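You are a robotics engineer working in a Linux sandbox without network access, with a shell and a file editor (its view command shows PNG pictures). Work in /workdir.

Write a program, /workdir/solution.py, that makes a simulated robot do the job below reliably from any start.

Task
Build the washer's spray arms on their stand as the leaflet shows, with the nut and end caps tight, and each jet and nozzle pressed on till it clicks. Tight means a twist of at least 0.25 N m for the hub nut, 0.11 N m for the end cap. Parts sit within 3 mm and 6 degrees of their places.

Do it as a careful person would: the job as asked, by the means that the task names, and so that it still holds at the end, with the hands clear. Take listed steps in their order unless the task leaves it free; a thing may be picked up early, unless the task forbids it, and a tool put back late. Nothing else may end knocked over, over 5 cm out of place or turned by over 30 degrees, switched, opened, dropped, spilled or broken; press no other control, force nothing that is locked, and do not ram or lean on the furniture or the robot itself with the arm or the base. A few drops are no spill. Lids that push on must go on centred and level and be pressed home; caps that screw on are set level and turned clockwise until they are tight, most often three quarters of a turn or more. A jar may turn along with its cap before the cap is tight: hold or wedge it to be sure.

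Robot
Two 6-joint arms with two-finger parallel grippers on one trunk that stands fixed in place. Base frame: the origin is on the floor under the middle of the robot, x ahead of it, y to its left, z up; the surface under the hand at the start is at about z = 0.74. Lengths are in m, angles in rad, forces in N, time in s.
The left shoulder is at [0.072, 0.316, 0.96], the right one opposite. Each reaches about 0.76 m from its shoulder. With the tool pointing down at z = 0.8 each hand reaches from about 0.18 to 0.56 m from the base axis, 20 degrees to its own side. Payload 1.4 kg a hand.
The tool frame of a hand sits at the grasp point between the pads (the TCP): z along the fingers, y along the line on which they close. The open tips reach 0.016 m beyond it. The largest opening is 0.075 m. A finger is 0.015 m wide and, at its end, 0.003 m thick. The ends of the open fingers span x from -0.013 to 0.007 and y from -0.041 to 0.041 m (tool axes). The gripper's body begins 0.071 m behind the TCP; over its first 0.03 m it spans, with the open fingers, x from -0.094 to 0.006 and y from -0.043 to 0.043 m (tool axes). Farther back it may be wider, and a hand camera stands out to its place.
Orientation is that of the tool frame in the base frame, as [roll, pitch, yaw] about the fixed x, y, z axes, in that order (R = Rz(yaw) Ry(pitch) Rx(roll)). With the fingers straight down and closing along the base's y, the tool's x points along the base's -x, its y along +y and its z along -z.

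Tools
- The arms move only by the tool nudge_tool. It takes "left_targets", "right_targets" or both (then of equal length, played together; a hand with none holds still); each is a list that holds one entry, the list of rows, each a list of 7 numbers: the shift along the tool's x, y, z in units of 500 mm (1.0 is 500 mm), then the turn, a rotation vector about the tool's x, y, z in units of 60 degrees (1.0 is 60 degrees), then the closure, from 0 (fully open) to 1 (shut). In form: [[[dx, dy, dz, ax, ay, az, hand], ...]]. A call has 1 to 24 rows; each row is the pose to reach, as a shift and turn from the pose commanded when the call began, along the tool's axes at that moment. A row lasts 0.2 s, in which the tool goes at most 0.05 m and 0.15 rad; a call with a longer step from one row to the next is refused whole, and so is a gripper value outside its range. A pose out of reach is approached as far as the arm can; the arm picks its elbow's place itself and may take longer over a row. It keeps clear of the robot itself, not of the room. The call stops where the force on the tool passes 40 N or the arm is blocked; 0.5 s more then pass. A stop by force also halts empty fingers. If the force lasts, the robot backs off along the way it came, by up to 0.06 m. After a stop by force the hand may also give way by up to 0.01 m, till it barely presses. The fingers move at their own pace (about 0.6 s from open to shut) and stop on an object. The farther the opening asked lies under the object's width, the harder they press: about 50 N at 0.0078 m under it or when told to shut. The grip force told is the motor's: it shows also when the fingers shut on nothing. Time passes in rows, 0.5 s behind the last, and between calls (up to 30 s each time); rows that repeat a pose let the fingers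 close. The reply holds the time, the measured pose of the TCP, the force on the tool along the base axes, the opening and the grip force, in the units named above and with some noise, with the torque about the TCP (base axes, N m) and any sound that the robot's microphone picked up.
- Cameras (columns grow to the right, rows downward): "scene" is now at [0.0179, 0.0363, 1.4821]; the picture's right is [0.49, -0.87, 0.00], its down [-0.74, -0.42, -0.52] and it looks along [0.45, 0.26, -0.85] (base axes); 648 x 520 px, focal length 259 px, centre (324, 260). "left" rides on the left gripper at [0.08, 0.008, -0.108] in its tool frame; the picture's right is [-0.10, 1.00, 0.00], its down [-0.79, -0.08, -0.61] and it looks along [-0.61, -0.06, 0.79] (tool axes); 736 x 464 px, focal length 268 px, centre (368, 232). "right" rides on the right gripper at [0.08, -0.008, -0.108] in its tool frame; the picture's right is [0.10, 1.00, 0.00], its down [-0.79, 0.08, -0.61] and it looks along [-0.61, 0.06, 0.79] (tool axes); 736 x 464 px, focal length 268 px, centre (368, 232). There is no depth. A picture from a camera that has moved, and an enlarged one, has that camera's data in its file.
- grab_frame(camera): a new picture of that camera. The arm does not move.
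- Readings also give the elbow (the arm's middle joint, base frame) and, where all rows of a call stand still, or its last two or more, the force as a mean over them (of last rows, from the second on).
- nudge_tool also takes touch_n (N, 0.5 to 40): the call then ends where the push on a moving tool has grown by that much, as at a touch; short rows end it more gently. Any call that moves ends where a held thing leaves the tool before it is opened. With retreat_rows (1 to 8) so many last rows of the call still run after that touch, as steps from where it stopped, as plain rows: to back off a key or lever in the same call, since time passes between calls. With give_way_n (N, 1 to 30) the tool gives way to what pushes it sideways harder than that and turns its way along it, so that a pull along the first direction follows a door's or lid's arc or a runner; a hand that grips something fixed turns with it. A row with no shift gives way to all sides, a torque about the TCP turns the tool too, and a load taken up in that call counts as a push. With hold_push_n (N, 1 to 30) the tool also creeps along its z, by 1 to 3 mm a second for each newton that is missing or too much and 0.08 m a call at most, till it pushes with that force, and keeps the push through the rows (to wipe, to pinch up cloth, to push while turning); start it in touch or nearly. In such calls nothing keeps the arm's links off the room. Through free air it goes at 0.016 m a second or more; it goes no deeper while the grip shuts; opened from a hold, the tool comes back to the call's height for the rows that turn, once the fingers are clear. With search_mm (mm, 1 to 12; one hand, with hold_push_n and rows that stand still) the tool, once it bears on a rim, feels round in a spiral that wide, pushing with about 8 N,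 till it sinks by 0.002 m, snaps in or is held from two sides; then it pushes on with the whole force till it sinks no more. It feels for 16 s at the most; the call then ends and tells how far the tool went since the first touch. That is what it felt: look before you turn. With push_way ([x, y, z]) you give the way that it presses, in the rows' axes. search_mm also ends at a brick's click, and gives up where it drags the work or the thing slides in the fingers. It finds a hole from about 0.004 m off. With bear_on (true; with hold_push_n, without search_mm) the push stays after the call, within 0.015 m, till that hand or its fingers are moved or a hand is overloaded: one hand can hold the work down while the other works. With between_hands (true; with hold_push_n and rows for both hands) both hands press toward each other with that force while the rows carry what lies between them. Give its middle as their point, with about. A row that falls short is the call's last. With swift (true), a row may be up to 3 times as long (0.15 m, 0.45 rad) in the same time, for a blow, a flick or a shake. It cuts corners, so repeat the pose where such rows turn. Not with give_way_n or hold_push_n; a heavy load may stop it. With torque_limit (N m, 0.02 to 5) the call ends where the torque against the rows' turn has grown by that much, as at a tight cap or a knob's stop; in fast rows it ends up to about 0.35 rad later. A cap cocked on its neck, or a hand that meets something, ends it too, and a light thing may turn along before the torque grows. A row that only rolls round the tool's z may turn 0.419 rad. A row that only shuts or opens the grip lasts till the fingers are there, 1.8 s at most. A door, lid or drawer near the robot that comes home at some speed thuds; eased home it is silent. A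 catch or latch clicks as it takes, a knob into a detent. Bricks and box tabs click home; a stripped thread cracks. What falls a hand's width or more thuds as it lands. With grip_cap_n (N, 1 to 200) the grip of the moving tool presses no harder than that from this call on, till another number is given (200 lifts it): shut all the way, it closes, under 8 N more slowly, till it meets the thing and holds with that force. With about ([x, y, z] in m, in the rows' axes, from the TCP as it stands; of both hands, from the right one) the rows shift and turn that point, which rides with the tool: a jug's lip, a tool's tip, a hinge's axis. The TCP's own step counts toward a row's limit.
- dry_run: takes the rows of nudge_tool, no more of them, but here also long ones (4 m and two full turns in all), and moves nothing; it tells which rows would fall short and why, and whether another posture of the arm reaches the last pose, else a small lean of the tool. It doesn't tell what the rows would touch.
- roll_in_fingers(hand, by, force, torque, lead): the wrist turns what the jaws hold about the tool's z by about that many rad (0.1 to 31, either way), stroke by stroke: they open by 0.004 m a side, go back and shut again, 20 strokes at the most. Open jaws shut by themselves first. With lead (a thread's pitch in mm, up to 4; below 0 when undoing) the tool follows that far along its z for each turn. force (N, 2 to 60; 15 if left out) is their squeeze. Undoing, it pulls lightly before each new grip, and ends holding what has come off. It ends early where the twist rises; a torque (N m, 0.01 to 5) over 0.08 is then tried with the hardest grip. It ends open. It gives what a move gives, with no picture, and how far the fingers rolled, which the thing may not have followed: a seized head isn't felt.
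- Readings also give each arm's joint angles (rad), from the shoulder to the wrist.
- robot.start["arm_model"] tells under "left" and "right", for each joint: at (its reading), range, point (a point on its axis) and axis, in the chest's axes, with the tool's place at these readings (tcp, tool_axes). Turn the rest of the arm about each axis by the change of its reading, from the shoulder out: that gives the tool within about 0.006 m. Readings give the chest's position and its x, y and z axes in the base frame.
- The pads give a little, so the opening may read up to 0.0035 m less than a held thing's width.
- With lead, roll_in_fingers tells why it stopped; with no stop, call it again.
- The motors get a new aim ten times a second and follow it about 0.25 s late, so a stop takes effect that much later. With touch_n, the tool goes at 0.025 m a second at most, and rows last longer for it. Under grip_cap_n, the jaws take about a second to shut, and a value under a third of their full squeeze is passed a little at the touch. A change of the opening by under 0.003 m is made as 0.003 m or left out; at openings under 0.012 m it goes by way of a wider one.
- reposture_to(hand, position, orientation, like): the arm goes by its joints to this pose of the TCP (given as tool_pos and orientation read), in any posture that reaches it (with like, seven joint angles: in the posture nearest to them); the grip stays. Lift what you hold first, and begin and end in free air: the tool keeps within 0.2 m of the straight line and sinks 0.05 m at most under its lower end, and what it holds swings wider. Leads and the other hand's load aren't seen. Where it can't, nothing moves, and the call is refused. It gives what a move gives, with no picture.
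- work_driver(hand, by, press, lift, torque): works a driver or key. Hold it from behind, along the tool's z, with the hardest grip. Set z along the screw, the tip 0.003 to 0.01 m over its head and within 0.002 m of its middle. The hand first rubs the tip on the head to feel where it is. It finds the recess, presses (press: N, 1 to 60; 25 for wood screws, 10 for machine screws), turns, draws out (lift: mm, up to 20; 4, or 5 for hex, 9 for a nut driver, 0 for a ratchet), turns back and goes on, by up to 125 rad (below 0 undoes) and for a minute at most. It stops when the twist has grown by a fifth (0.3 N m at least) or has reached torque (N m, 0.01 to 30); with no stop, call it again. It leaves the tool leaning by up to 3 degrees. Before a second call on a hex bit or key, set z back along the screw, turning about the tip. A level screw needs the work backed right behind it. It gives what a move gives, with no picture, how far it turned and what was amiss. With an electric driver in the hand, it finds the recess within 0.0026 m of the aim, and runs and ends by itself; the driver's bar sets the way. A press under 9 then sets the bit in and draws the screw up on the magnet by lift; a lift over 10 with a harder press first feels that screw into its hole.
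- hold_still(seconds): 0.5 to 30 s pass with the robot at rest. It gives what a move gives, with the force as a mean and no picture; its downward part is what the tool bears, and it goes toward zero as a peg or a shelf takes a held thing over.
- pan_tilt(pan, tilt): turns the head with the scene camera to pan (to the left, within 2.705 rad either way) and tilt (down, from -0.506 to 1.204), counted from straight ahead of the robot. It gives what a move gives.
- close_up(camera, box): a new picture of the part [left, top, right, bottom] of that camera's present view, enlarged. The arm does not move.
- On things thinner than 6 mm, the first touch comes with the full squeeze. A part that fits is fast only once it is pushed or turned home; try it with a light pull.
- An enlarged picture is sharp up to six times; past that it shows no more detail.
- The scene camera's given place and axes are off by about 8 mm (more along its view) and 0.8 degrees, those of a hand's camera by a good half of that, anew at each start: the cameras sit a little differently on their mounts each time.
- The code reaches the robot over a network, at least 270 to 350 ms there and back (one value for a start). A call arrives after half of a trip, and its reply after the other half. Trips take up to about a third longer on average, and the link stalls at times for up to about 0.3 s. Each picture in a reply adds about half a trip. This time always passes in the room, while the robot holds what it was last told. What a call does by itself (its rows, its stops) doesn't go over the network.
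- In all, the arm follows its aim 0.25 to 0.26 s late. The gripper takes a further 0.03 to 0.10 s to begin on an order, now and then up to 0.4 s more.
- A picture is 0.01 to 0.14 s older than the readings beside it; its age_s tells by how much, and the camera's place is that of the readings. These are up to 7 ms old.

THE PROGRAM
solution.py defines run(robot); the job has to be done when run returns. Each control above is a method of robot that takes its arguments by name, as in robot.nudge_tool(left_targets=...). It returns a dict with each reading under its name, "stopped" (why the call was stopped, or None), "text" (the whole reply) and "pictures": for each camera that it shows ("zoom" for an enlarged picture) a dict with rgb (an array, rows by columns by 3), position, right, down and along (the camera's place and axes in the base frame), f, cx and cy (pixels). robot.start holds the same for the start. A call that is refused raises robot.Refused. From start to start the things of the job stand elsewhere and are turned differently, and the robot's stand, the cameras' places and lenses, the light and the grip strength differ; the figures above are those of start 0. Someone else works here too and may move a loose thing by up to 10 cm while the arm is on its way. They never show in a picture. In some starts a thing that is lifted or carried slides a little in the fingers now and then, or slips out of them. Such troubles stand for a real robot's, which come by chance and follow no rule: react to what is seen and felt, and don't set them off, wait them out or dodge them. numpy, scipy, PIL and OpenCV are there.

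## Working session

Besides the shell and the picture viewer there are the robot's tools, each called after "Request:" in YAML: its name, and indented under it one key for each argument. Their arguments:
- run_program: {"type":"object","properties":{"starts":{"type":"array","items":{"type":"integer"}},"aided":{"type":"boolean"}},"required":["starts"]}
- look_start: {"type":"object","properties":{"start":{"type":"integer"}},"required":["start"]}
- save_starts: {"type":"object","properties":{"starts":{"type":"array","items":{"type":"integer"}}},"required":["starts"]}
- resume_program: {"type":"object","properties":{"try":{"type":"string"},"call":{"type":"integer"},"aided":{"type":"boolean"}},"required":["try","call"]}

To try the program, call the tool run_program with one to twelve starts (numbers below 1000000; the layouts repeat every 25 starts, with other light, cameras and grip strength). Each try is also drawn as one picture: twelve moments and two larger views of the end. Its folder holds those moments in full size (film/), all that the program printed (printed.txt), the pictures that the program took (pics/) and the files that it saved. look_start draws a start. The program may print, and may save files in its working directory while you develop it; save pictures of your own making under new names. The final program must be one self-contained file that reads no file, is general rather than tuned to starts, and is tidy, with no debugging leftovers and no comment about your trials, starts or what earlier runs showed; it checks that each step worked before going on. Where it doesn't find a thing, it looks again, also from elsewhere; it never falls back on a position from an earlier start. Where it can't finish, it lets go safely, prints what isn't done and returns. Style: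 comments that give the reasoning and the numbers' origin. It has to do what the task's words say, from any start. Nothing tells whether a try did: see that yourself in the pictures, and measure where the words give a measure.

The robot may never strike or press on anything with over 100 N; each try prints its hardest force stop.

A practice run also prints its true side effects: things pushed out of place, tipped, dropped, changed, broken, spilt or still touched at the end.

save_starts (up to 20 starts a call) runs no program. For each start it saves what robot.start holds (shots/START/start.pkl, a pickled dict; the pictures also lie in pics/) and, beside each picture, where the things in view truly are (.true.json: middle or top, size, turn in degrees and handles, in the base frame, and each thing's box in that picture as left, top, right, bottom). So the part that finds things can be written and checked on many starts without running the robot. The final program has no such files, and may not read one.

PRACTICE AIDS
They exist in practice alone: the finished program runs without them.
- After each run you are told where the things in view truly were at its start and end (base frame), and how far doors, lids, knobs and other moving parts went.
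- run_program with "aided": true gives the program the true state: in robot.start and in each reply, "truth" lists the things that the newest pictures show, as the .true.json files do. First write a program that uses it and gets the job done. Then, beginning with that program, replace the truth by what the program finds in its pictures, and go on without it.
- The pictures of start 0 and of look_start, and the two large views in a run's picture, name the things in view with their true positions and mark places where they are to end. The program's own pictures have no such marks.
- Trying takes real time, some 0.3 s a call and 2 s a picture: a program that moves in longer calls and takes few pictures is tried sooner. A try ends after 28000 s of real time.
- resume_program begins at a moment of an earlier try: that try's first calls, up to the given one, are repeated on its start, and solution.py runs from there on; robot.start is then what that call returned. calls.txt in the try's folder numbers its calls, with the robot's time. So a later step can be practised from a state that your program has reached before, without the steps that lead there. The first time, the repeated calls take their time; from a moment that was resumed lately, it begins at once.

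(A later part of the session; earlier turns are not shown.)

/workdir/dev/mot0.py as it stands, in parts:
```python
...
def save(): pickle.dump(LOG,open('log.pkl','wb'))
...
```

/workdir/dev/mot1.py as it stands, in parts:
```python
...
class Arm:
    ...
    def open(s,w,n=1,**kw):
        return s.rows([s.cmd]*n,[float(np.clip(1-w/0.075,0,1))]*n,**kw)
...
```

```bash
cd /workdir; sed -n 1880,1935p solution.py; for r in 056_start100 056_start110 057_start116 057_start118 057_start121 057_start123; do echo $r; grep grab_frame runs/$r/calls.txt | tr '\n' ';'; echo; ls runs/$r/pics | grep -v zoom | grep png | tr '\n' ' '; echo; done
```

```text
    if not np.isfinite(cost):
        raise Trouble('no hand can get at the %s' % kind.name)
    arm.jaws(0)
    goal = approach(arm, bench, part, goal)
    arm.line(raised(arm, goal, 0.025), raised(arm, goal, 0.006))
    arm.settle(goal, TIP, 2 * MM)
    arm.line(shift(goal, -0.004 * UP), shift(goal, stroke - 0.005 * UP), step=0.005)
    arm.line(raised(arm, arm.T, 0.04))
    # It slips from under the fingers at some point.
    part.T = shift(part.T, (0.7 if lies_flat(part) else 0.4) * stroke)


def drag_stand(arm, bench, grip, way):
    """Slides the stand along the table by its post."""
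    arm.jaws(0.05)
    go(arm, raised(arm, bench.stand.T @ grip, 0.1), bench)
    T = see_stand(arm, bench)
    goal = T @ grip
    arm.line(raised(arm, goal, 0.06), goal)
    arm.settle(goal, TIP, 2 * MM)
    arm.jaws(0)
    grip, path = inv(T) @ arm.T, steps(T, shift(way[-1], (T[2, 3] - TABLE) * UP), 0.02, 0.07)
    # The first steps only bend the soft joints, till they pull with the 20 N that it takes; the last
    # ones make up for their lag. Fingers much closer than the post's 18 mm have lost it.
    for i, P in enumerate(path[:1] + path + 4 * path[-1:]):
        if arm.width < 0.012 or i > len(path) + 1 and norm((P @ grip - arm.T)[:2, 3]) < 0.01:
            break
        bench.stand.T = level(arm.T @ inv(grip))
        arm.strain(P @ grip)
    arm.relax()
    if arm.width >= 0.012:
        bench.stand.T = level(arm.T @ inv(grip))
    arm.jaws(0.05)
    arm.line(raised(arm, arm.T, 0.1), rest=3)
    bench.stand.T = level(see_stand(arm, bench))


def see_stand(arm, bench):
    view = arm.look(bench.stand.T[:3, 3] + 0.03 * UP, 0.26, bench.assembly(bench.stand))
    seen = sight_stand(view, bench.stand.T, 0.025, 31 * DEG)
    if not seen:
        raise Trouble('the stand is not where it was')
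    return seen[0]


# ---------------------------------------------------------------- seats seen from close by

def see_seat(arm, bench, seat, before=None):
    """The pose of what carries the seat (the stand or an arm), as this arm sees it from where it
    is now, and a close-up. The longest thing in view tells the distance, the close-up the rest."""
    guide = seat.on or next((s for s in bench.seats[3::-2] if s.part and s is not seat), None)
    carried = inv(bench.place_of(guide)) @ bench.place_of(seat.on)
    expected = bench.place_of(seat.on) if before is None else before
    tip = (expected @ seat.T)[:3, 3] + seat.depth * UP
    wide = arm.look(tip, 0.22)
    close = arm.look((tip + arm.T[:3, 3]) / 2, 0.05 + 2 * min(seat.kind.radius, 0.03))
056_start100
5 10.9 s grab_frame;39 116.0 s grab_frame;70 197.8 s grab_frame;218 459.8 s grab_frame;647 1401.0 s grab_frame;
000_left.png 000_right.png 000_scene.png 006_scene.png 052_scene.png 091_scene.png 253_scene.png 702_scene.png 
056_start110
5 10.9 s grab_frame;39 114.2 s grab_frame;70 197.3 s grab_frame;138 310.9 s grab_frame;911 1843.6 s grab_frame;
000_left.png 000_right.png 000_scene.png 006_scene.png 052_scene.png 090_scene.png 166_scene.png 972_scene.png 
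057_start116
5 11.2 s grab_frame;40 120.9 s grab_frame;70 205.2 s grab_frame;309 637.8 s grab_frame;
000_left.png 000_right.png 000_scene.png 006_scene.png 054_scene.png 092_scene.png 351_scene.png 
057_start118
5 11.0 s grab_frame;40 113.4 s grab_frame;71 202.4 s grab_frame;113 285.1 s grab_frame;614 1349.6 s grab_frame;
000_left.png 000_right.png 000_scene.png 006_scene.png 052_scene.png 090_scene.png 138_scene.png 667_scene.png 
057_start121
5 10.8 s grab_frame;39 116.7 s grab_frame;69 202.1 s grab_frame;195 427.5 s grab_frame;318 670.1 s grab_frame;
000_left.png 000_right.png 000_scene.png 006_scene.png 052_scene.png 089_scene.png 228_scene.png 359_scene.png 
057_start123
5 11.3 s grab_frame;40 119.8 s grab_frame;71 207.3 s grab_frame;111 285.3 s grab_frame;
000_left.png 000_right.png 000_scene.png 006_scene.png 054_scene.png 093_scene.png 138_scene.png 
```

```bash
cd /workdir; p(){ echo "== $1"; sed -n "$2,$3p" runs/$1/calls.txt | awk '{printf "%s:%s:%s ", $1,$2,substr($4,1,3)}'; echo; }; p 057_start116 280 309; p 057_start118 78 113; p 057_start121 165 195; p 057_start123 78 111;  p 056_start100 195 218; p 056_start110 115 138
python - <<'E'
from PIL import Image
L=[('057_start116','092','351'),('057_start118','090','138'),('057_start121','089','228'),('057_start123','093','138'),('056_start100','091','253'),('056_start110','090','166')]
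m=Image.new('RGB',(4*500,3*400))
for i,(r,a,b) in enumerate(L):
    for j,n in enumerate((a,b)):
        im=Image.open(f'runs/{r}/pics/{n}_scene.png').convert('RGB').crop((124,100,524,420)).resize((500,400),Image.LANCZOS)
        k=2*i+j; m.paste(im,((k%4)*500,(k//4)*400))
m.save('pics/a.png')
E
```

```text
== 057_start116
280:580.8:clo 281:584.6:nud 282:586.2:nud 283:588.9:nud 284:590.6:nud 285:592.5:nud 286:594.0:nud 287:595.3:nud 288:596.7:nud 289:598.4:nud 290:598.8:clo 291:599.5:clo 292:603.4:nud 293:603.8:clo 294:605.5:nud 295:610.3:nud 296:611.4:rep 297:617.1:nud 298:617.5:clo 299:619.8:nud 300:621.3:nud 301:623.2:nud 302:624.7:nud 303:626.0:nud 304:628.5:nud 305:629.5:rep 306:630.7:rep 307:632.0:nud 308:637.4:nud 309:637.8:gra 
== 057_start118
78:219.2:rep 79:224.9:nud 80:225.2:clo 81:227.5:nud 82:228.9:nud 83:230.8:nud 84:232.3:nud 85:233.5:nud 86:235.7:nud 87:236.1:clo 88:239.5:nud 89:239.9:clo 90:242.0:nud 91:243.8:nud 92:245.3:nud 93:246.5:nud 94:248.4:nud 95:249.6:nud 96:254.8:nud 97:255.1:clo 98:258.4:nud 99:259.8:nud 100:261.3:nud 101:262.7:nud 102:264.4:nud 103:265.8:nud 104:267.5:nud 105:269.5:nud 106:271.6:nud 107:273.4:nud 108:275.9:nud 109:277.0:rep 110:278.0:rep 111:279.3:nud 112:284.8:nud 113:285.1:gra 
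== 057_start121
165:379.6:nud 166:379.9:clo 167:380.4:clo 168:381.1:clo 169:383.6:nud 170:385.0:nud 171:385.3:clo 172:385.8:clo 173:388.5:nud 174:391.1:nud 175:392.3:nud 176:393.5:nud 177:395.2:nud 178:395.5:clo 179:395.9:clo 180:402.2:nud 181:402.5:clo 182:404.8:nud 183:407.7:nud 184:408.0:clo 185:410.3:nud 186:411.7:nud 187:413.1:nud 188:414.9:nud 189:416.6:nud 190:419.1:nud 191:420.1:rep 192:421.1:rep 193:422.3:nud 194:427.2:nud 195:427.5:gra 
== 057_start123
78:220.9:clo 79:223.2:nud 80:224.7:nud 81:226.2:nud 82:227.8:nud 83:229.3:nud 84:231.2:nud 85:232.4:nud 86:234.5:nud 87:234.9:clo 88:241.4:nud 89:241.8:clo 90:244.3:nud 91:246.2:nud 92:247.6:nud 93:248.9:nud 94:250.6:nud 95:251.8:nud 96:257.7:nud 97:259.6:nud 98:260.0:clo 99:263.3:nud 100:264.7:nud 101:266.2:nud 102:267.7:nud 103:269.6:nud 104:271.7:nud 105:274.0:nud 106:275.9:nud 107:277.0:rep 108:278.1:rep 109:279.4:nud 110:284.9:nud 111:285.3:gra 
== 056_start100
195:415.8:nud 196:417.3:nud 197:418.5:nud 198:420.1:nud 199:420.5:clo 200:421.0:clo 201:427.2:nud 202:428.2:rep 203:433.3:nud 204:433.6:clo 205:435.5:nud 206:439.0:nud 207:439.3:clo 208:441.6:nud 209:443.0:nud 210:445.1:nud 211:446.5:nud 212:448.3:nud 213:450.6:nud 214:451.6:rep 215:452.7:rep 216:454.3:nud 217:459.4:nud 218:459.8:gra 
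== 056_start110
115:274.1:nud 116:275.3:nud 117:276.6:nud 118:278.2:nud 119:278.5:clo 120:279.0:clo 121:283.4:nud 122:283.8:clo 123:285.7:nud 124:288.2:nud 125:288.5:clo 126:290.8:nud 127:292.2:nud 128:293.6:nud 129:295.0:nud 130:297.1:nud 131:298.7:nud 132:300.4:nud 133:302.9:nud 134:303.9:rep 135:304.9:rep 136:306.2:nud 137:310.6:nud 138:310.9:gra 
```

View /workdir/pics/a.png

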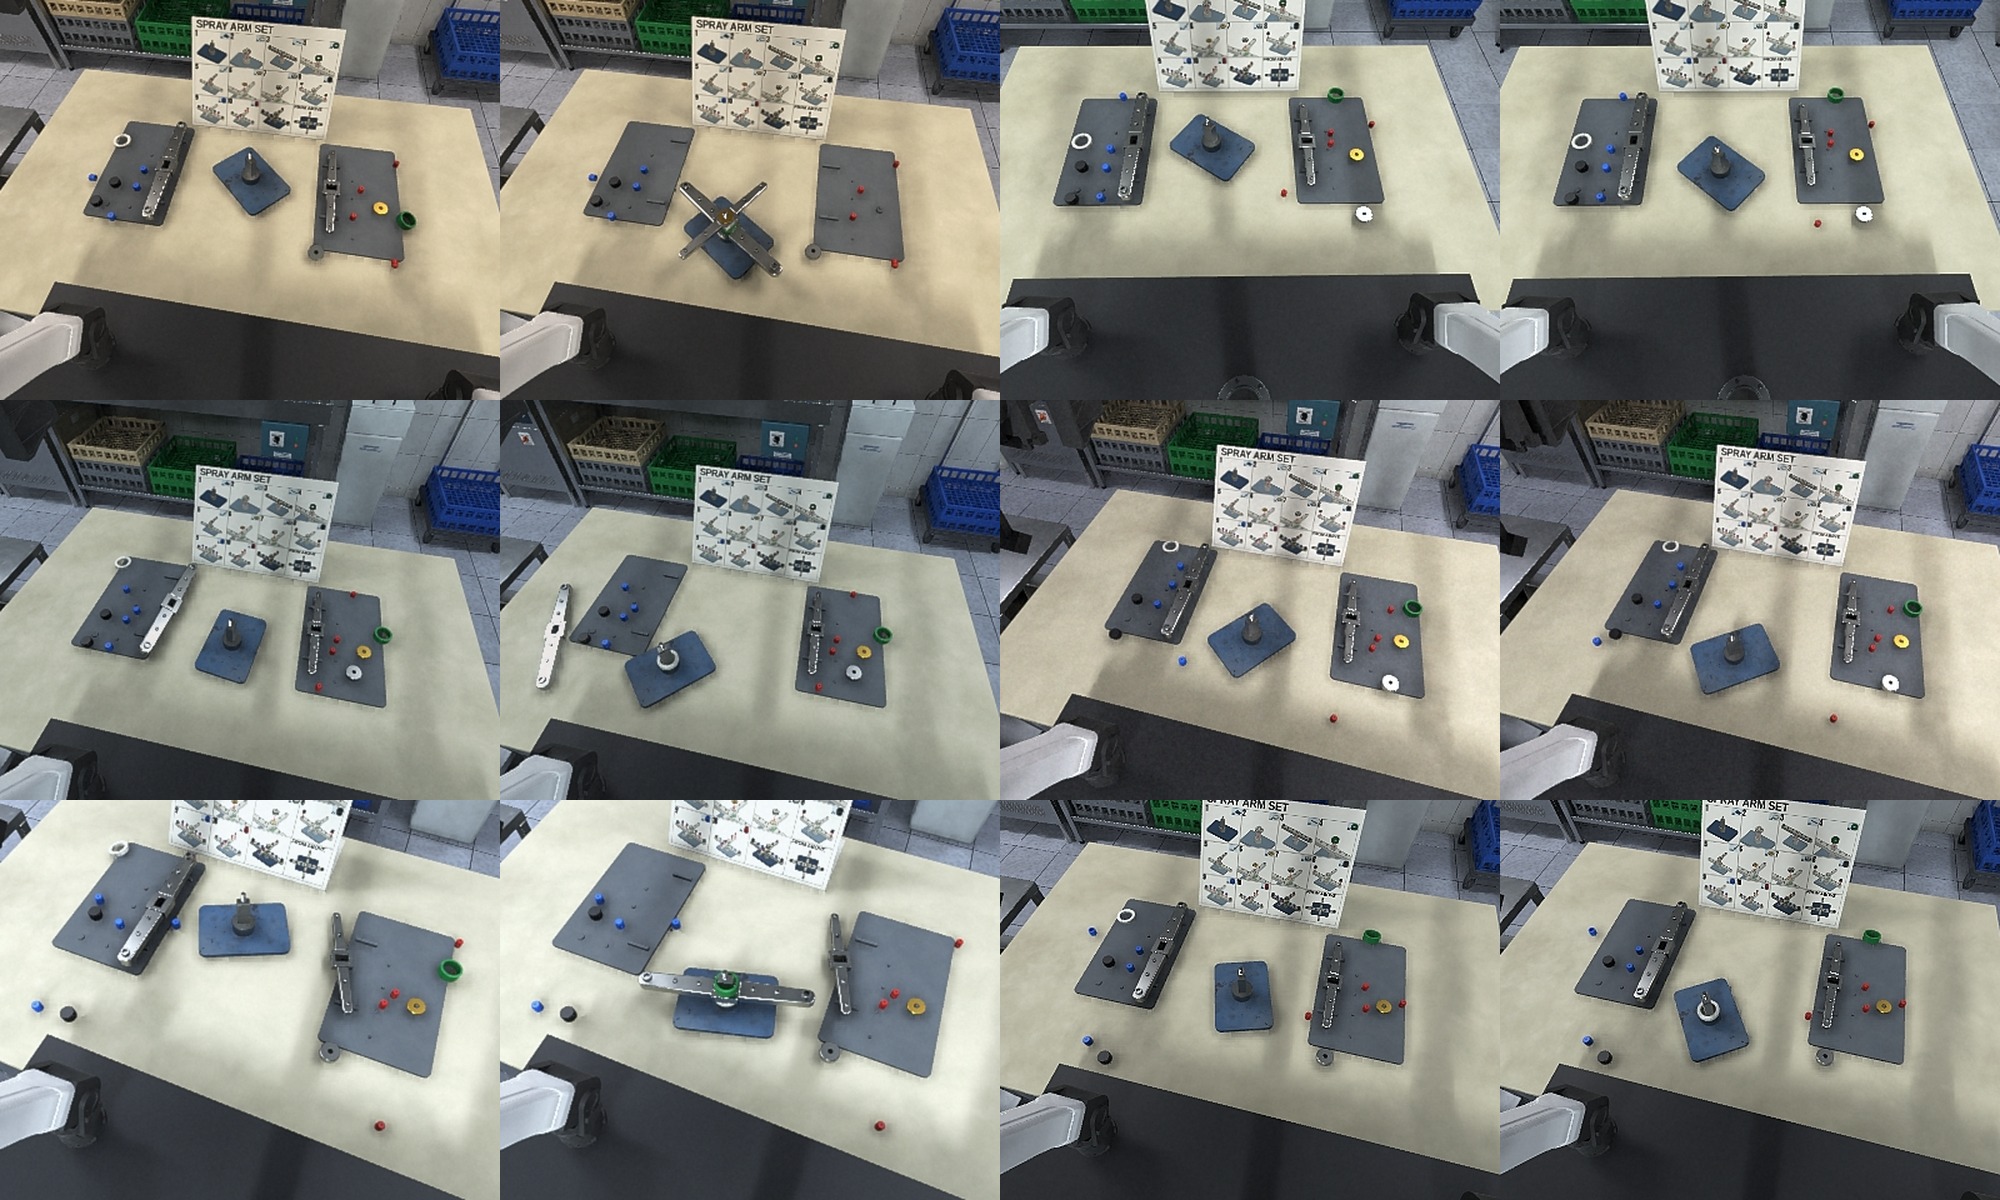

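```bash
cd /workdir; cmp solution.py dev/final_v2.py && cat > solution.py <<'E'
def run(robot):
    s = robot.start
    print('stopped:', s.get('stopped'), '| width', s['left_grip_width'], '| force', s['left_force'])
    print([l for l in s['text'].splitlines() if not l.startswith(('left_', 'right_', 'chest', 'head', 'time'))])
E
```

```text
(no output)
```

Request:
resume_program:
  try: "057_start118"
  call: 106

```text
start 118: the program ran to its end; ended at 272 s after 0 calls; force stops 0; side effects: wa stand is still touched; picture: runs/058_start118/film.png
truly, at the start (base frame, m): arm stand middle [0.543, 0.085, 0.802], turned 55.0 degrees; bearing ring middle [0.558, 0.439, 0.752], turned 142.0 degrees; wash arm middle [0.545, 0.29, 0.772], turned 0.0 degrees; arm spacer middle [0.718, -0.273, 0.757], turned 147.0 degrees; rinse arm middle [0.545, -0.17, 0.768], turned 0.0 degrees; thrust washer middle [0.505, -0.3, 0.76], turned -90.0 degrees; hub nut middle [0.334, -0.291, 0.75], turned -50.0 degrees; end cap middle [0.382, 0.424, 0.757], turned -48.0 degrees; end cap middle [0.475, 0.42, 0.757], turned -90.0 degrees; wash jet middle [0.385, 0.353, 0.757], turned -60.0 degrees; wash jet middle [0.47, 0.355, 0.757], turned -90.0 degrees; wash jet middle [0.53, 0.355, 0.757], turned -90.0 degrees; wash jet middle [0.717, 0.352, 0.757], turned -98.0 degrees; rinse nozzle middle [0.398, -0.102, 0.749], turned 28.0 degrees; rinse nozzle middle [0.58, -0.241, 0.757], turned 122.0 degrees; rinse nozzle middle [0.545, -0.237, 0.757], turned -32.0 degrees
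truly, at the end (base frame, m): arm stand middle [0.505, 0.073, 0.802], turned 52.0 degrees; bearing ring middle [0.558, 0.439, 0.752], turned 142.0 degrees; wash arm middle [0.545, 0.29, 0.772], turned 0.0 degrees; arm spacer middle [0.718, -0.273, 0.757], turned 147.0 degrees; rinse arm middle [0.545, -0.17, 0.768], turned 0.0 degrees; thrust washer middle [0.505, -0.3, 0.76], turned -90.0 degrees; hub nut middle [0.334, -0.291, 0.75], turned -50.0 degrees; end cap middle [0.382, 0.424, 0.757], turned -48.0 degrees; end cap middle [0.475, 0.42, 0.757], turned -90.0 degrees; wash jet middle [0.385, 0.353, 0.757], turned -60.0 degrees; wash jet middle [0.47, 0.355, 0.757], turned -90.0 degrees; wash jet middle [0.53, 0.355, 0.757], turned -90.0 degrees; wash jet middle [0.717, 0.352, 0.757], turned -98.0 degrees; rinse nozzle middle [0.314, -0.179, 0.749], turned -3.0 degrees; rinse nozzle middle [0.58, -0.241, 0.757], turned 122.0 degrees; rinse nozzle middle [0.545, -0.237, 0.757], turned -32.0 degrees
stopped: None | width 0.0198 | force [25.4, 0.6, -1.7]
["left joints allow a turn about the tool's z of: [0.698, -3.491]"]
```

Request:
resume_program:
  try: "057_start123"
  call: 104

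```text
start 123: the program ran to its end; ended at 272 s after 0 calls; force stops 0; side effects: wa stand is still touched; picture: runs/059_start123/film.png
truly, at the start (base frame, m): arm stand middle [0.432, 0.124, 0.802], turned -41.0 degrees; bearing ring middle [0.696, 0.458, 0.752], turned 7.0 degrees; wash arm middle [0.545, 0.34, 0.772], turned 0.0 degrees; arm spacer middle [0.619, -0.284, 0.757], turned -67.0 degrees; rinse arm middle [0.545, -0.12, 0.768], turned 0.0 degrees; thrust washer middle [0.505, -0.25, 0.76], turned -90.0 degrees; hub nut middle [0.382, -0.221, 0.758], turned 143.0 degrees; end cap middle [0.357, 0.478, 0.754], turned 107.0 degrees; end cap middle [0.475, 0.47, 0.757], turned -90.0 degrees; wash jet middle [0.327, 0.278, 0.749], turned 8.0 degrees; wash jet middle [0.47, 0.405, 0.757], turned -90.0 degrees; wash jet middle [0.545, 0.391, 0.757], turned 177.0 degrees; wash jet middle [0.619, 0.394, 0.757], turned 171.0 degrees; rinse nozzle middle [0.274, -0.103, 0.749], turned -68.0 degrees; rinse nozzle middle [0.47, -0.18, 0.757], turned -90.0 degrees; rinse nozzle middle [0.503, -0.193, 0.757], turned 58.0 degrees
truly, at the end (base frame, m): arm stand middle [0.425, 0.128, 0.802], turned -44.0 degrees; bearing ring middle [0.696, 0.458, 0.752], turned 7.0 degrees; wash arm middle [0.545, 0.34, 0.772], turned 0.0 degrees; arm spacer middle [0.619, -0.284, 0.757], turned -67.0 degrees; rinse arm middle [0.545, -0.12, 0.768], turned 0.0 degrees; thrust washer middle [0.505, -0.25, 0.76], turned -90.0 degrees; hub nut middle [0.382, -0.221, 0.758], turned 143.0 degrees; end cap middle [0.357, 0.478, 0.754], turned 107.0 degrees; end cap middle [0.475, 0.47, 0.757], turned -90.0 degrees; wash jet middle [0.327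, 0.517, 0.749], turned 112.0 degrees; wash jet middle [0.47, 0.405, 0.757], turned -90.0 degrees; wash jet middle [0.545, 0.391, 0.757], turned 177.0 degrees; wash jet middle [0.619, 0.394, 0.757], turned 171.0 degrees; rinse nozzle middle [0.274, -0.103, 0.749], turned -68.0 degrees; rinse nozzle middle [0.47, -0.18, 0.757], turned -90.0 degrees; rinse nozzle middle [0.503, -0.193, 0.757], turned 58.0 degrees
stopped: None | width 0.0211 | force [19.9, -10.0, -2.6]
["left joints allow a turn about the tool's z of: [1.571, -2.618]"]
```

Request:
resume_program:
  try: "057_start121"
  call: 188

```text
start 121: the program ran to its end; ended at 415 s after 0 calls; force stops 0; side effects: none; picture: runs/060_start121/film.png
truly, at the start (base frame, m): arm stand middle [0.463, 0.145, 0.802], turned -7.0 degrees; bearing ring middle [0.683, 0.57, 0.752], turned -77.0 degrees; wash arm middle [0.547, 0.348, 0.765], turned 176.0 degrees; arm spacer middle [0.57, -0.252, 0.757], turned 29.0 degrees; rinse arm middle [0.545, -0.07, 0.768], turned 0.0 degrees; thrust washer middle [0.505, -0.2, 0.76], turned -90.0 degrees; hub nut middle [0.437, -0.173, 0.758], turned -106.0 degrees; end cap middle [0.381, 0.525, 0.757], turned 112.0 degrees; end cap middle [0.475, 0.52, 0.757], turned -90.0 degrees; wash jet middle [0.38, 0.46, 0.757], turned 50.0 degrees; wash jet middle [0.47, 0.455, 0.757], turned -90.0 degrees; wash jet middle [0.507, 0.44, 0.757], turned 106.0 degrees; wash jet middle [0.575, 0.505, 0.757], turned -165.0 degrees; rinse nozzle middle [0.384, -0.091, 0.757], turned 157.0 degrees; rinse nozzle middle [0.491, -0.12, 0.757], turned 138.0 degrees; rinse nozzle middle [0.53, -0.13, 0.757], turned -90.0 degrees
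truly, at the end (base frame, m): arm stand middle [0.364, 0.285, 0.802], turned -46.0 degrees; bearing ring middle [0.365, 0.284, 0.784], turned 175.0 degrees; wash arm middle [0.399, 0.633, 0.755], turned -157.0 degrees; arm spacer middle [0.57, -0.252, 0.757], turned 29.0 degrees; rinse arm middle [0.545, -0.07, 0.768], turned 0.0 degrees; thrust washer middle [0.505, -0.2, 0.76], turned -90.0 degrees; hub nut middle [0.437, -0.173, 0.758], turned -106.0 degrees; end cap middle [0.39, 0.537, 0.757], turned 111.0 degrees; end cap middle [0.484, 0.53, 0.757], turned -92.0 degrees; wash jet middle [0.387, 0.473, 0.757], turned 49.0 degrees; wash jet middle [0.477, 0.465, 0.757], turned -91.0 degrees; wash jet middle [0.513, 0.449, 0.757], turned 104.0 degrees; wash jet middle [0.583, 0.512, 0.757], turned -167.0 degrees; rinse nozzle middle [0.384, -0.091, 0.757], turned 157.0 degrees; rinse nozzle middle [0.491, -0.12, 0.757], turned 138.0 degrees; rinse nozzle middle [0.53, -0.13, 0.757], turned -90.0 degrees
stopped: None | width 0.066 | force [0.1, 0.0, 2.8]
["left joints allow a turn about the tool's z of: [1.745, -2.443]"]
```

Request:
resume_program:
  try: "057_start116"
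  call: 303

```text
start 116: the program ran to its end; ended at 626 s after 0 calls; force stops 0; side effects: wa nut is still touched; picture: runs/061_start116/film.png
truly, at the start (base frame, m): arm stand middle [0.552, 0.101, 0.802], turned 45.0 degrees; bearing ring middle [0.628, 0.51, 0.752], turned 31.0 degrees; wash arm middle [0.545, 0.34, 0.772], turned 0.0 degrees; arm spacer middle [0.481, -0.315, 0.755], turned -112.0 degrees; rinse arm middle [0.545, -0.12, 0.768], turned 0.0 degrees; thrust washer middle [0.505, -0.25, 0.76], turned -90.0 degrees; hub nut middle [0.357, -0.091, 0.753], turned 47.0 degrees; end cap middle [0.409, 0.496, 0.757], turned 89.0 degrees; end cap middle [0.475, 0.47, 0.757], turned -90.0 degrees; wash jet middle [0.371, 0.437, 0.757], turned 145.0 degrees; wash jet middle [0.47, 0.405, 0.757], turned -90.0 degrees; wash jet middle [0.53, 0.405, 0.757], turned -90.0 degrees; wash jet middle [0.486, 0.544, 0.749], turned -180.0 degrees; rinse nozzle middle [0.36, -0.28, 0.747], turned 91.0 degrees; rinse nozzle middle [0.47, -0.18, 0.757], turned -90.0 degrees; rinse nozzle middle [0.558, -0.201, 0.757], turned -136.0 degrees
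truly, at the end (base frame, m): arm stand middle [0.371, 0.129, 0.802], turned 55.0 degrees; bearing ring middle [0.37, 0.128, 0.784], turned 44.0 degrees; wash arm middle [0.37, 0.129, 0.804], turned 55.0 degrees; arm spacer middle [0.37, 0.128, 0.818], turned 17.0 degrees; rinse arm middle [0.371, 0.129, 0.839], turned -35.0 degrees; thrust washer middle [0.371, 0.129, 0.844], turned -10.0 degrees; hub nut middle [0.357, -0.091, 0.753], turned 47.0 degrees; end cap middle [0.409, 0.496, 0.757], turned 89.0 degrees; end cap middle [0.475, 0.47, 0.757], turned -90.0 degrees; wash jet middle [0.371, 0.437, 0.757], turned 145.0 degrees; wash jet middle [0.47, 0.405, 0.757], turned -90.0 degrees; wash jet middle [0.53, 0.405, 0.757], turned -90.0 degrees; wash jet middle [0.486, 0.544, 0.749], turned -180.0 degrees; rinse nozzle middle [0.36, -0.28, 0.747], turned 91.0 degrees; rinse nozzle middle [0.47, -0.18, 0.757], turned -90.0 degrees; rinse nozzle middle [0.558, -0.201, 0.757], turned -136.0 degrees
stopped: None | width 0.0371 | force [-1.4, 2.5, 5.0]
["left joints allow a turn about the tool's z of: [2.967, -1.222]"]
```

Request:
resume_program:
  try: "056_start110"
  call: 131

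```text
start 110: the program ran to its end; ended at 299 s after 0 calls; force stops 0; side effects: none; picture: runs/062_start110/film.png
truly, at the start (base frame, m): arm stand middle [0.463, 0.146, 0.802], turned 18.0 degrees; bearing ring middle [0.643, 0.547, 0.752], turned -105.0 degrees; wash arm middle [0.545, 0.39, 0.772], turned 0.0 degrees; arm spacer middle [0.729, -0.158, 0.755], turned -141.0 degrees; rinse arm middle [0.545, -0.07, 0.768], turned 0.0 degrees; thrust washer middle [0.505, -0.2, 0.76], turned -90.0 degrees; hub nut middle [0.343, -0.078, 0.75], turned -6.0 degrees; end cap middle [0.224, 0.411, 0.75], turned 1.0 degrees; end cap middle [0.475, 0.52, 0.757], turned -90.0 degrees; wash jet middle [0.253, 0.469, 0.749], turned -170.0 degrees; wash jet middle [0.47, 0.455, 0.757], turned -90.0 degrees; wash jet middle [0.53, 0.455, 0.757], turned -90.0 degrees; wash jet middle [0.567, 0.618, 0.749], turned 81.0 degrees; rinse nozzle middle [0.442, -0.026, 0.749], turned -173.0 degrees; rinse nozzle middle [0.492, -0.159, 0.757], turned -71.0 degrees; rinse nozzle middle [0.526, -0.245, 0.757], turned -24.0 degrees
truly, at the end (base frame, m): arm stand middle [0.381, 0.206, 0.802], turned 33.0 degrees; bearing ring middle [0.381, 0.207, 0.784], turned -91.0 degrees; wash arm middle [0.545, 0.39, 0.772], turned 0.0 degrees; arm spacer middle [0.729, -0.158, 0.755], turned -141.0 degrees; rinse arm middle [0.545, -0.07, 0.768], turned 0.0 degrees; thrust washer middle [0.505, -0.2, 0.76], turned -90.0 degrees; hub nut middle [0.343, -0.078, 0.75], turned -6.0 degrees; end cap middle [0.224, 0.411, 0.75], turned 1.0 degrees; end cap middle [0.475, 0.52, 0.757], turned -90.0 degrees; wash jet middle [0.253, 0.469, 0.749], turned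 -170.0 degrees; wash jet middle [0.47, 0.455, 0.757], turned -90.0 degrees; wash jet middle [0.53, 0.455, 0.757], turned -90.0 degrees; wash jet middle [0.567, 0.618, 0.749], turned 81.0 degrees; rinse nozzle middle [0.442, -0.026, 0.749], turned -173.0 degrees; rinse nozzle middle [0.492, -0.159, 0.757], turned -71.0 degrees; rinse nozzle middle [0.526, -0.245, 0.757], turned -24.0 degrees
stopped: None | width 0.0662 | force [-5.9, -1.4, 1.4]
["left joints allow a turn about the tool's z of: [1.92, -2.269]"]
```

Request:
resume_program:
  try: "056_start100"
  call: 211

```text
start 100: the program ran to its end; ended at 447 s after 0 calls; force stops 0; side effects: wa nozzle board is still touched; picture: runs/063_start100/film.png
truly, at the start (base frame, m): arm stand middle [0.564, 0.246, 0.802], turned -66.0 degrees; bearing ring middle [0.684, 0.632, 0.751], turned 154.0 degrees; wash arm middle [0.545, 0.44, 0.772], turned 0.0 degrees; arm spacer middle [0.619, -0.202, 0.757], turned -57.0 degrees; rinse arm middle [0.56, 0.019, 0.761], turned -160.0 degrees; thrust washer middle [0.505, -0.15, 0.76], turned -90.0 degrees; hub nut middle [0.349, -0.016, 0.75], turned -38.0 degrees; end cap middle [0.238, 0.489, 0.75], turned 28.0 degrees; end cap middle [0.475, 0.57, 0.757], turned -90.0 degrees; wash jet middle [0.23, 0.557, 0.749], turned -111.0 degrees; wash jet middle [0.47, 0.505, 0.757], turned -90.0 degrees; wash jet middle [0.522, 0.392, 0.749], turned -176.0 degrees; wash jet middle [0.516, 0.585, 0.757], turned 127.0 degrees; rinse nozzle middle [0.251, -0.136, 0.749], turned 10.0 degrees; rinse nozzle middle [0.487, -0.088, 0.757], turned 125.0 degrees; rinse nozzle middle [0.52, -0.105, 0.757], turned -124.0 degrees
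truly, at the end (base frame, m): arm stand middle [0.38, 0.208, 0.802], turned -75.0 degrees; bearing ring middle [0.379, 0.207, 0.784], turned 149.0 degrees; wash arm middle [0.38, 0.208, 0.804], turned -76.0 degrees; arm spacer middle [0.381, 0.207, 0.818], turned -14.0 degrees; rinse arm middle [0.56, 0.019, 0.761], turned -160.0 degrees; thrust washer middle [0.505, -0.15, 0.76], turned -90.0 degrees; hub nut middle [0.349, -0.016, 0.75], turned -38.0 degrees; end cap middle [0.238, 0.489, 0.75], turned 28.0 degrees; end cap middle [0.475, 0.57, 0.757], turned -90.0 degrees; wash jet middle [0.23, 0.557, 0.749], turned -111.0 degrees; wash jet middle [0.47, 0.505, 0.757], turned -90.0 degrees; wash jet middle [0.522, 0.392, 0.749], turned -176.0 degrees; wash jet middle [0.516, 0.585, 0.757], turned 127.0 degrees; rinse nozzle middle [0.251, -0.136, 0.749], turned 10.0 degrees; rinse nozzle middle [0.487, -0.088, 0.757], turned 125.0 degrees; rinse nozzle middle [0.52, -0.105, 0.757], turned -124.0 degrees
stopped: None | width 0.0616 | force [-10.3, 6.7, 2.9]
["left joints allow a turn about the tool's z of: [0.349, -1.222]"]
```

```bash
cd /workdir; cp solution.py dev/probe.py; cp dev/final_v2.py solution.py; cmp solution.py runs/057_start123/solution.py && echo restored
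```

```text
restored
```

```bash
cd /workdir; grep -n -A28 "    def park" dev/final_v2.py; grep -n -A22 "^def park" dev/final_v2.py; cat > solution.py <<'E'
def run(robot):
    s = robot.start
    print('stopped:', s.get('stopped'))
    print([l for l in s['text'].splitlines() if not l.startswith(('right_', 'chest', 'head'))])
E
```

```text
1586:def park(arm, bench):
1587-    if not arm.parked:
1588-        fold(arm, bench.relief())
1589-
1590-
1591-def wake(arm, bench):
1592-    """Only one arm is over the table at a time."""
1593-    park(arm.other, bench)
1594-    if arm.parked:
1595-        arm.restate()       # a stop of the other arm resets this one's command, too
1596-        arm.parked = False
1597-
1598-
1599-def go(arm, goal, bench, rest=3):
1600-    wake(arm, bench)
1601-    travel(arm, goal, bench.relief(), rest)
1602-
1603-
1604-def go_to_any(arm, goals, bench):
1605-    """Goes to the first of these poses to which there is a way. Gives whether there was one."""
1606-    for goal in goals[:4]:
1607-        with contextlib.suppress(NoWay):
1608-            go(arm, goal, bench)
```

Request:
resume_program:
  try: "057_start118"
  call: 106

```text
start 118: the program ran to its end; ended at 272 s after 0 calls; force stops 0; side effects: wa stand is still touched; picture: runs/064_start118/film.png
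truly, at the start (base frame, m): arm stand middle [0.543, 0.085, 0.802], turned 55.0 degrees; bearing ring middle [0.558, 0.439, 0.752], turned 142.0 degrees; wash arm middle [0.545, 0.29, 0.772], turned 0.0 degrees; arm spacer middle [0.718, -0.273, 0.757], turned 147.0 degrees; rinse arm middle [0.545, -0.17, 0.768], turned 0.0 degrees; thrust washer middle [0.505, -0.3, 0.76], turned -90.0 degrees; hub nut middle [0.334, -0.291, 0.75], turned -50.0 degrees; end cap middle [0.382, 0.424, 0.757], turned -48.0 degrees; end cap middle [0.475, 0.42, 0.757], turned -90.0 degrees; wash jet middle [0.385, 0.353, 0.757], turned -60.0 degrees; wash jet middle [0.47, 0.355, 0.757], turned -90.0 degrees; wash jet middle [0.53, 0.355, 0.757], turned -90.0 degrees; wash jet middle [0.717, 0.352, 0.757], turned -98.0 degrees; rinse nozzle middle [0.398, -0.102, 0.749], turned 28.0 degrees; rinse nozzle middle [0.58, -0.241, 0.757], turned 122.0 degrees; rinse nozzle middle [0.545, -0.237, 0.757], turned -32.0 degrees
truly, at the end (base frame, m): arm stand middle [0.505, 0.073, 0.802], turned 52.0 degrees; bearing ring middle [0.558, 0.439, 0.752], turned 142.0 degrees; arm spacer middle [0.718, -0.273, 0.757], turned 147.0 degrees; rinse arm middle [0.545, -0.17, 0.768], turned 0.0 degrees; thrust washer middle [0.505, -0.3, 0.76], turned -90.0 degrees; hub nut middle [0.334, -0.291, 0.75], turned -50.0 degrees; end cap middle [0.382, 0.424, 0.757], turned -48.0 degrees; rinse nozzle middle [0.58, -0.241, 0.757], turned 122.0 degrees; rinse nozzle middle [0.545, -0.237, 0.757], turned -32.0 degrees; rinse nozzle middle [0.616, -0.364, 0.749], turned 42.0 degrees; spray arm jet board middle [0.545, 0.365, 0.748], turned -90.0 degrees; spray arm nozzle board middle [0.545, -0.245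, 0.752], turned -90.0 degrees; spray arm leaflet middle [0.846, 0.043, 0.873], turned -90.0 degrees
stopped: None
['time_s: 271.6', 'left_tool_pos: [0.4929, 0.0459, 0.8094]', 'left_orientation: [2.981, -0.042, 1.071]', 'left_force: [25.4, 0.6, -1.7]', 'left_torque: [0.49, 0.36, -0.68]', 'left_grip_width: 0.0198', 'left_finger_force: 49.7', 'left_joint angles: [0.639, 0.909, 0.0, 1.213, 0.864, 1.634, -1.44]', 'left_elbow: [0.2429, 0.164, 1.1222]', "left joints allow a turn about the tool's z of: [0.698, -3.491]"]
```

Request:
resume_program:
  try: "057_start121"
  call: 189

```text
start 121: the program ran to its end; ended at 417 s after 0 calls; force stops 0; side effects: wa wash is still touched; picture: runs/065_start121/film.png
truly, at the start (base frame, m): arm stand middle [0.463, 0.145, 0.802], turned -7.0 degrees; bearing ring middle [0.683, 0.57, 0.752], turned -77.0 degrees; wash arm middle [0.547, 0.348, 0.765], turned 176.0 degrees; arm spacer middle [0.57, -0.252, 0.757], turned 29.0 degrees; rinse arm middle [0.545, -0.07, 0.768], turned 0.0 degrees; thrust washer middle [0.505, -0.2, 0.76], turned -90.0 degrees; hub nut middle [0.437, -0.173, 0.758], turned -106.0 degrees; end cap middle [0.381, 0.525, 0.757], turned 112.0 degrees; end cap middle [0.475, 0.52, 0.757], turned -90.0 degrees; wash jet middle [0.38, 0.46, 0.757], turned 50.0 degrees; wash jet middle [0.47, 0.455, 0.757], turned -90.0 degrees; wash jet middle [0.507, 0.44, 0.757], turned 106.0 degrees; wash jet middle [0.575, 0.505, 0.757], turned -165.0 degrees; rinse nozzle middle [0.384, -0.091, 0.757], turned 157.0 degrees; rinse nozzle middle [0.491, -0.12, 0.757], turned 138.0 degrees; rinse nozzle middle [0.53, -0.13, 0.757], turned -90.0 degrees
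truly, at the end (base frame, m): arm stand middle [0.364, 0.285, 0.802], turned -46.0 degrees; bearing ring middle [0.365, 0.284, 0.784], turned 175.0 degrees; wash arm middle [0.4, 0.632, 0.755], turned -157.0 degrees; arm spacer middle [0.57, -0.252, 0.757], turned 29.0 degrees; rinse arm middle [0.545, -0.07, 0.768], turned 0.0 degrees; thrust washer middle [0.505, -0.2, 0.76], turned -90.0 degrees; hub nut middle [0.437, -0.173, 0.758], turned -106.0 degrees; end cap middle [0.39, 0.537, 0.757], turned 111.0 degrees; end cap middle [0.484, 0.53, 0.757], turned -92.0 degrees; wash jet middle [0.387, 0.473, 0.757], turned 49.0 degrees; wash jet middle [0.477, 0.465, 0.757], turned -91.0 degrees; wash jet middle [0.513, 0.449, 0.757], turned 104.0 degrees; wash jet middle [0.583, 0.512, 0.757], turned -167.0 degrees; spray arm jet board middle [0.552, 0.473, 0.748], turned -92.0 degrees
stopped: None
['time_s: 416.6', 'left_tool_pos: [0.4007, 0.6257, 0.7616]', 'left_orientation: [3.112, 0.136, -2.744]', 'left_force: [1.9, 1.8, 4.4]', 'left_mean force: [0.27, 0.06, 3.75]', 'left_torque: [-0.21, 0.21, 0.06]', 'left_grip_width: 0.0478', 'left_finger_force: 59.6', 'left_joint angles: [-0.738, 1.018, 0.0, 1.169, 0.815, 1.552, -0.337]', 'left_elbow: [0.2409, 0.4649, 1.099]', "left joints allow a turn about the tool's z of: [1.745, -2.443]"]
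```

Request:
resume_program:
  try: "057_start116"
  call: 302

```text
start 116: the program ran to its end; ended at 625 s after 0 calls; force stops 0; side effects: none; picture: runs/066_start116/film.png
truly, at the start (base frame, m): arm stand middle [0.552, 0.101, 0.802], turned 45.0 degrees; bearing ring middle [0.628, 0.51, 0.752], turned 31.0 degrees; wash arm middle [0.545, 0.34, 0.772], turned 0.0 degrees; arm spacer middle [0.481, -0.315, 0.755], turned -112.0 degrees; rinse arm middle [0.545, -0.12, 0.768], turned 0.0 degrees; thrust washer middle [0.505, -0.25, 0.76], turned -90.0 degrees; hub nut middle [0.357, -0.091, 0.753], turned 47.0 degrees; end cap middle [0.409, 0.496, 0.757], turned 89.0 degrees; end cap middle [0.475, 0.47, 0.757], turned -90.0 degrees; wash jet middle [0.371, 0.437, 0.757], turned 145.0 degrees; wash jet middle [0.47, 0.405, 0.757], turned -90.0 degrees; wash jet middle [0.53, 0.405, 0.757], turned -90.0 degrees; wash jet middle [0.486, 0.544, 0.749], turned -180.0 degrees; rinse nozzle middle [0.36, -0.28, 0.747], turned 91.0 degrees; rinse nozzle middle [0.47, -0.18, 0.757], turned -90.0 degrees; rinse nozzle middle [0.558, -0.201, 0.757], turned -136.0 degrees
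truly, at the end (base frame, m): arm stand middle [0.371, 0.129, 0.802], turned 55.0 degrees; bearing ring middle [0.37, 0.128, 0.784], turned 44.0 degrees; wash arm middle [0.37, 0.129, 0.804], turned 55.0 degrees; arm spacer middle [0.37, 0.128, 0.818], turned 17.0 degrees; rinse arm middle [0.371, 0.129, 0.839], turned -35.0 degrees; thrust washer middle [0.371, 0.129, 0.844], turned -10.0 degrees; hub nut middle [0.357, -0.091, 0.753], turned 47.0 degrees; end cap middle [0.409, 0.496, 0.757], turned 89.0 degrees; end cap middle [0.475, 0.47, 0.757], turned -90.0 degrees; wash jet middle [0.371, 0.437, 0.757], turned 145.0 degrees; wash jet middle [0.47, 0.405, 0.757], turned -90.0 degrees; wash jet middle [0.53, 0.405, 0.757], turned -90.0 degrees; wash jet middle [0.486, 0.544, 0.749], turned -180.0 degrees; rinse nozzle middle [0.36, -0.28, 0.747], turned 91.0 degrees; rinse nozzle middle [0.47, -0.18, 0.757], turned -90.0 degrees; rinse nozzle middle [0.558, -0.201, 0.757], turned -136.0 degrees
stopped: None
['time_s: 624.7', 'left_tool_pos: [0.3556, -0.0914, 0.7674]', 'left_orientation: [-3.129, 0.466, 3.041]', 'left_force: [-1.0, 2.2, 3.2]', 'left_mean force: [-1.37, 2.03, 2.75]', 'left_torque: [0.01, 0.04, -0.05]', 'left_grip_width: 0.0565', 'left_finger_force: 0.0', 'left_joint angles: [0.977, 0.874, 0.0, 1.449, 0.499, 1.915, 0.817]', 'left_elbow: [0.1841, 0.1161, 1.1289]', "left joints allow a turn about the tool's z of: [2.967, -1.222]"]
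```

```bash
cd /workdir; cp solution.py dev/probe.py; cp dev/final_v2.py solution.py; cmp solution.py runs/057_start123/solution.py && echo restored
```

```text
restored
```

```bash
cd /workdir; cat > solution.py <<'E'
def run(robot):
    s = robot.start
    print('stopped:', s.get('stopped'), '| width', s['left_grip_width'], '| force', s['left_force'], s['left_tool_pos'])
    print([l for l in s['text'].splitlines() if not l.startswith(('left', 'right', 'chest', 'head', 'time'))])
E
```

```text
(no output)
```

Request:
resume_program:
  try: "057_start118"
  call: 108

```text
start 118: the program ran to its end; ended at 276 s after 0 calls; force stops 0; side effects: none; picture: runs/067_start118/film.png
truly, at the start (base frame, m): arm stand middle [0.543, 0.085, 0.802], turned 55.0 degrees; bearing ring middle [0.558, 0.439, 0.752], turned 142.0 degrees; wash arm middle [0.545, 0.29, 0.772], turned 0.0 degrees; arm spacer middle [0.718, -0.273, 0.757], turned 147.0 degrees; rinse arm middle [0.545, -0.17, 0.768], turned 0.0 degrees; thrust washer middle [0.505, -0.3, 0.76], turned -90.0 degrees; hub nut middle [0.334, -0.291, 0.75], turned -50.0 degrees; end cap middle [0.382, 0.424, 0.757], turned -48.0 degrees; end cap middle [0.475, 0.42, 0.757], turned -90.0 degrees; wash jet middle [0.385, 0.353, 0.757], turned -60.0 degrees; wash jet middle [0.47, 0.355, 0.757], turned -90.0 degrees; wash jet middle [0.53, 0.355, 0.757], turned -90.0 degrees; wash jet middle [0.717, 0.352, 0.757], turned -98.0 degrees; rinse nozzle middle [0.398, -0.102, 0.749], turned 28.0 degrees; rinse nozzle middle [0.58, -0.241, 0.757], turned 122.0 degrees; rinse nozzle middle [0.545, -0.237, 0.757], turned -32.0 degrees
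truly, at the end (base frame, m): arm stand middle [0.463, 0.059, 0.802], turned 49.0 degrees; bearing ring middle [0.558, 0.439, 0.752], turned 142.0 degrees; wash arm middle [0.545, 0.29, 0.772], turned 0.0 degrees; arm spacer middle [0.718, -0.273, 0.757], turned 147.0 degrees; rinse arm middle [0.545, -0.17, 0.768], turned 0.0 degrees; thrust washer middle [0.505, -0.3, 0.76], turned -90.0 degrees; hub nut middle [0.334, -0.291, 0.75], turned -50.0 degrees; end cap middle [0.382, 0.424, 0.757], turned -48.0 degrees; end cap middle [0.475, 0.42, 0.757], turned -90.0 degrees; wash jet middle [0.717, 0.352, 0.757], turned -98.0 degrees; rinse nozzle middle [0.58, -0.241, 0.757], turned 122.0 degrees; rinse nozzle middle [0.545, -0.237, 0.757], turned -32.0 degrees; rinse nozzle middle [0.616, -0.364, 0.749], turned 42.0 degrees; spray arm nozzle board middle [0.545, -0.245, 0.752], turned -90.0 degrees; spray arm jet board middle [0.545, 0.365, 0.748], turned -90.0 degrees
stopped: stopped in row 3 (left hand): the held thing left the tool; the commanded pose is now the measured one | width 0.0 | force [-1.6, 0.7, 0.7] [0.3252, 0.0055, 0.7979]
['stopped in row 3 (left hand): the held thing left the tool; the commanded pose is now the measured one']
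```

Request:
resume_program:
  try: "057_start123"
  call: 106

```text
start 123: the program ran to its end; ended at 276 s after 0 calls; force stops 0; side effects: wa stand is still touched; picture: runs/068_start123/film.png
truly, at the start (base frame, m): arm stand middle [0.432, 0.124, 0.802], turned -41.0 degrees; bearing ring middle [0.696, 0.458, 0.752], turned 7.0 degrees; wash arm middle [0.545, 0.34, 0.772], turned 0.0 degrees; arm spacer middle [0.619, -0.284, 0.757], turned -67.0 degrees; rinse arm middle [0.545, -0.12, 0.768], turned 0.0 degrees; thrust washer middle [0.505, -0.25, 0.76], turned -90.0 degrees; hub nut middle [0.382, -0.221, 0.758], turned 143.0 degrees; end cap middle [0.357, 0.478, 0.754], turned 107.0 degrees; end cap middle [0.475, 0.47, 0.757], turned -90.0 degrees; wash jet middle [0.327, 0.278, 0.749], turned 8.0 degrees; wash jet middle [0.47, 0.405, 0.757], turned -90.0 degrees; wash jet middle [0.545, 0.391, 0.757], turned 177.0 degrees; wash jet middle [0.619, 0.394, 0.757], turned 171.0 degrees; rinse nozzle middle [0.274, -0.103, 0.749], turned -68.0 degrees; rinse nozzle middle [0.47, -0.18, 0.757], turned -90.0 degrees; rinse nozzle middle [0.503, -0.193, 0.757], turned 58.0 degrees
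truly, at the end (base frame, m): arm stand middle [0.369, 0.154, 0.802], turned -56.0 degrees; bearing ring middle [0.696, 0.458, 0.752], turned 7.0 degrees; wash arm middle [0.545, 0.34, 0.772], turned 0.0 degrees; arm spacer middle [0.619, -0.284, 0.757], turned -67.0 degrees; rinse arm middle [0.545, -0.12, 0.768], turned 0.0 degrees; thrust washer middle [0.505, -0.25, 0.76], turned -90.0 degrees; hub nut middle [0.382, -0.221, 0.758], turned 143.0 degrees; end cap middle [0.357, 0.478, 0.754], turned 107.0 degrees; end cap middle [0.475, 0.47, 0.757], turned -90.0 degrees; wash jet middle [0.327, 0.517, 0.749], turned 112.0 degrees; wash jet middle [0.47, 0.405, 0.757], turned -90.0 degrees; wash jet middle [0.545, 0.391, 0.757], turned 177.0 degrees; wash jet middle [0.619, 0.394, 0.757], turned 171.0 degrees; rinse nozzle middle [0.274, -0.103, 0.749], turned -68.0 degrees; rinse nozzle middle [0.47, -0.18, 0.757], turned -90.0 degrees; rinse nozzle middle [0.503, -0.193, 0.757], turned 58.0 degrees
stopped: stopped in row 5 (left hand): the arm was blocked; the commanded pose is now the measured one | width 0.0182 | force [-1.4, 2.4, 0.6] [0.3575, 0.1607, 0.8024]
['stops so far: 1', 'stopped in row 5 (left hand): the arm was blocked; the commanded pose is now the measured one']
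```

Request:
resume_program:
  try: "057_start121"
  call: 190

```text
start 121: the program ran to its end; ended at 419 s after 0 calls; force stops 0; side effects: wa wash is still touched; picture: runs/069_start121/film.png
truly, at the start (base frame, m): arm stand middle [0.463, 0.145, 0.802], turned -7.0 degrees; bearing ring middle [0.683, 0.57, 0.752], turned -77.0 degrees; wash arm middle [0.547, 0.348, 0.765], turned 176.0 degrees; arm spacer middle [0.57, -0.252, 0.757], turned 29.0 degrees; rinse arm middle [0.545, -0.07, 0.768], turned 0.0 degrees; thrust washer middle [0.505, -0.2, 0.76], turned -90.0 degrees; hub nut middle [0.437, -0.173, 0.758], turned -106.0 degrees; end cap middle [0.381, 0.525, 0.757], turned 112.0 degrees; end cap middle [0.475, 0.52, 0.757], turned -90.0 degrees; wash jet middle [0.38, 0.46, 0.757], turned 50.0 degrees; wash jet middle [0.47, 0.455, 0.757], turned -90.0 degrees; wash jet middle [0.507, 0.44, 0.757], turned 106.0 degrees; wash jet middle [0.575, 0.505, 0.757], turned -165.0 degrees; rinse nozzle middle [0.384, -0.091, 0.757], turned 157.0 degrees; rinse nozzle middle [0.491, -0.12, 0.757], turned 138.0 degrees; rinse nozzle middle [0.53, -0.13, 0.757], turned -90.0 degrees
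truly, at the end (base frame, m): arm stand middle [0.364, 0.285, 0.802], turned -46.0 degrees; bearing ring middle [0.365, 0.284, 0.784], turned 175.0 degrees; wash arm middle [0.397, 0.63, 0.793], turned -157.0 degrees; arm spacer middle [0.57, -0.252, 0.757], turned 29.0 degrees; rinse arm middle [0.545, -0.07, 0.768], turned 0.0 degrees; thrust washer middle [0.505, -0.2, 0.76], turned -90.0 degrees; hub nut middle [0.437, -0.173, 0.758], turned -106.0 degrees; end cap middle [0.39, 0.537, 0.757], turned 111.0 degrees; end cap middle [0.484, 0.53, 0.757], turned -92.0 degrees; wash jet middle [0.387, 0.473, 0.757], turned 49.0 degrees; wash jet middle [0.477, 0.465, 0.757], turned -91.0 degrees; wash jet middle [0.513, 0.449, 0.757], turned 104.0 degrees; wash jet middle [0.583, 0.512, 0.757], turned -167.0 degrees; spray arm jet board middle [0.552, 0.473, 0.748], turned -92.0 degrees
stopped: None | width 0.0478 | force [0.5, 0.2, -6.7] [0.3994, 0.6243, 0.801]
[]
```

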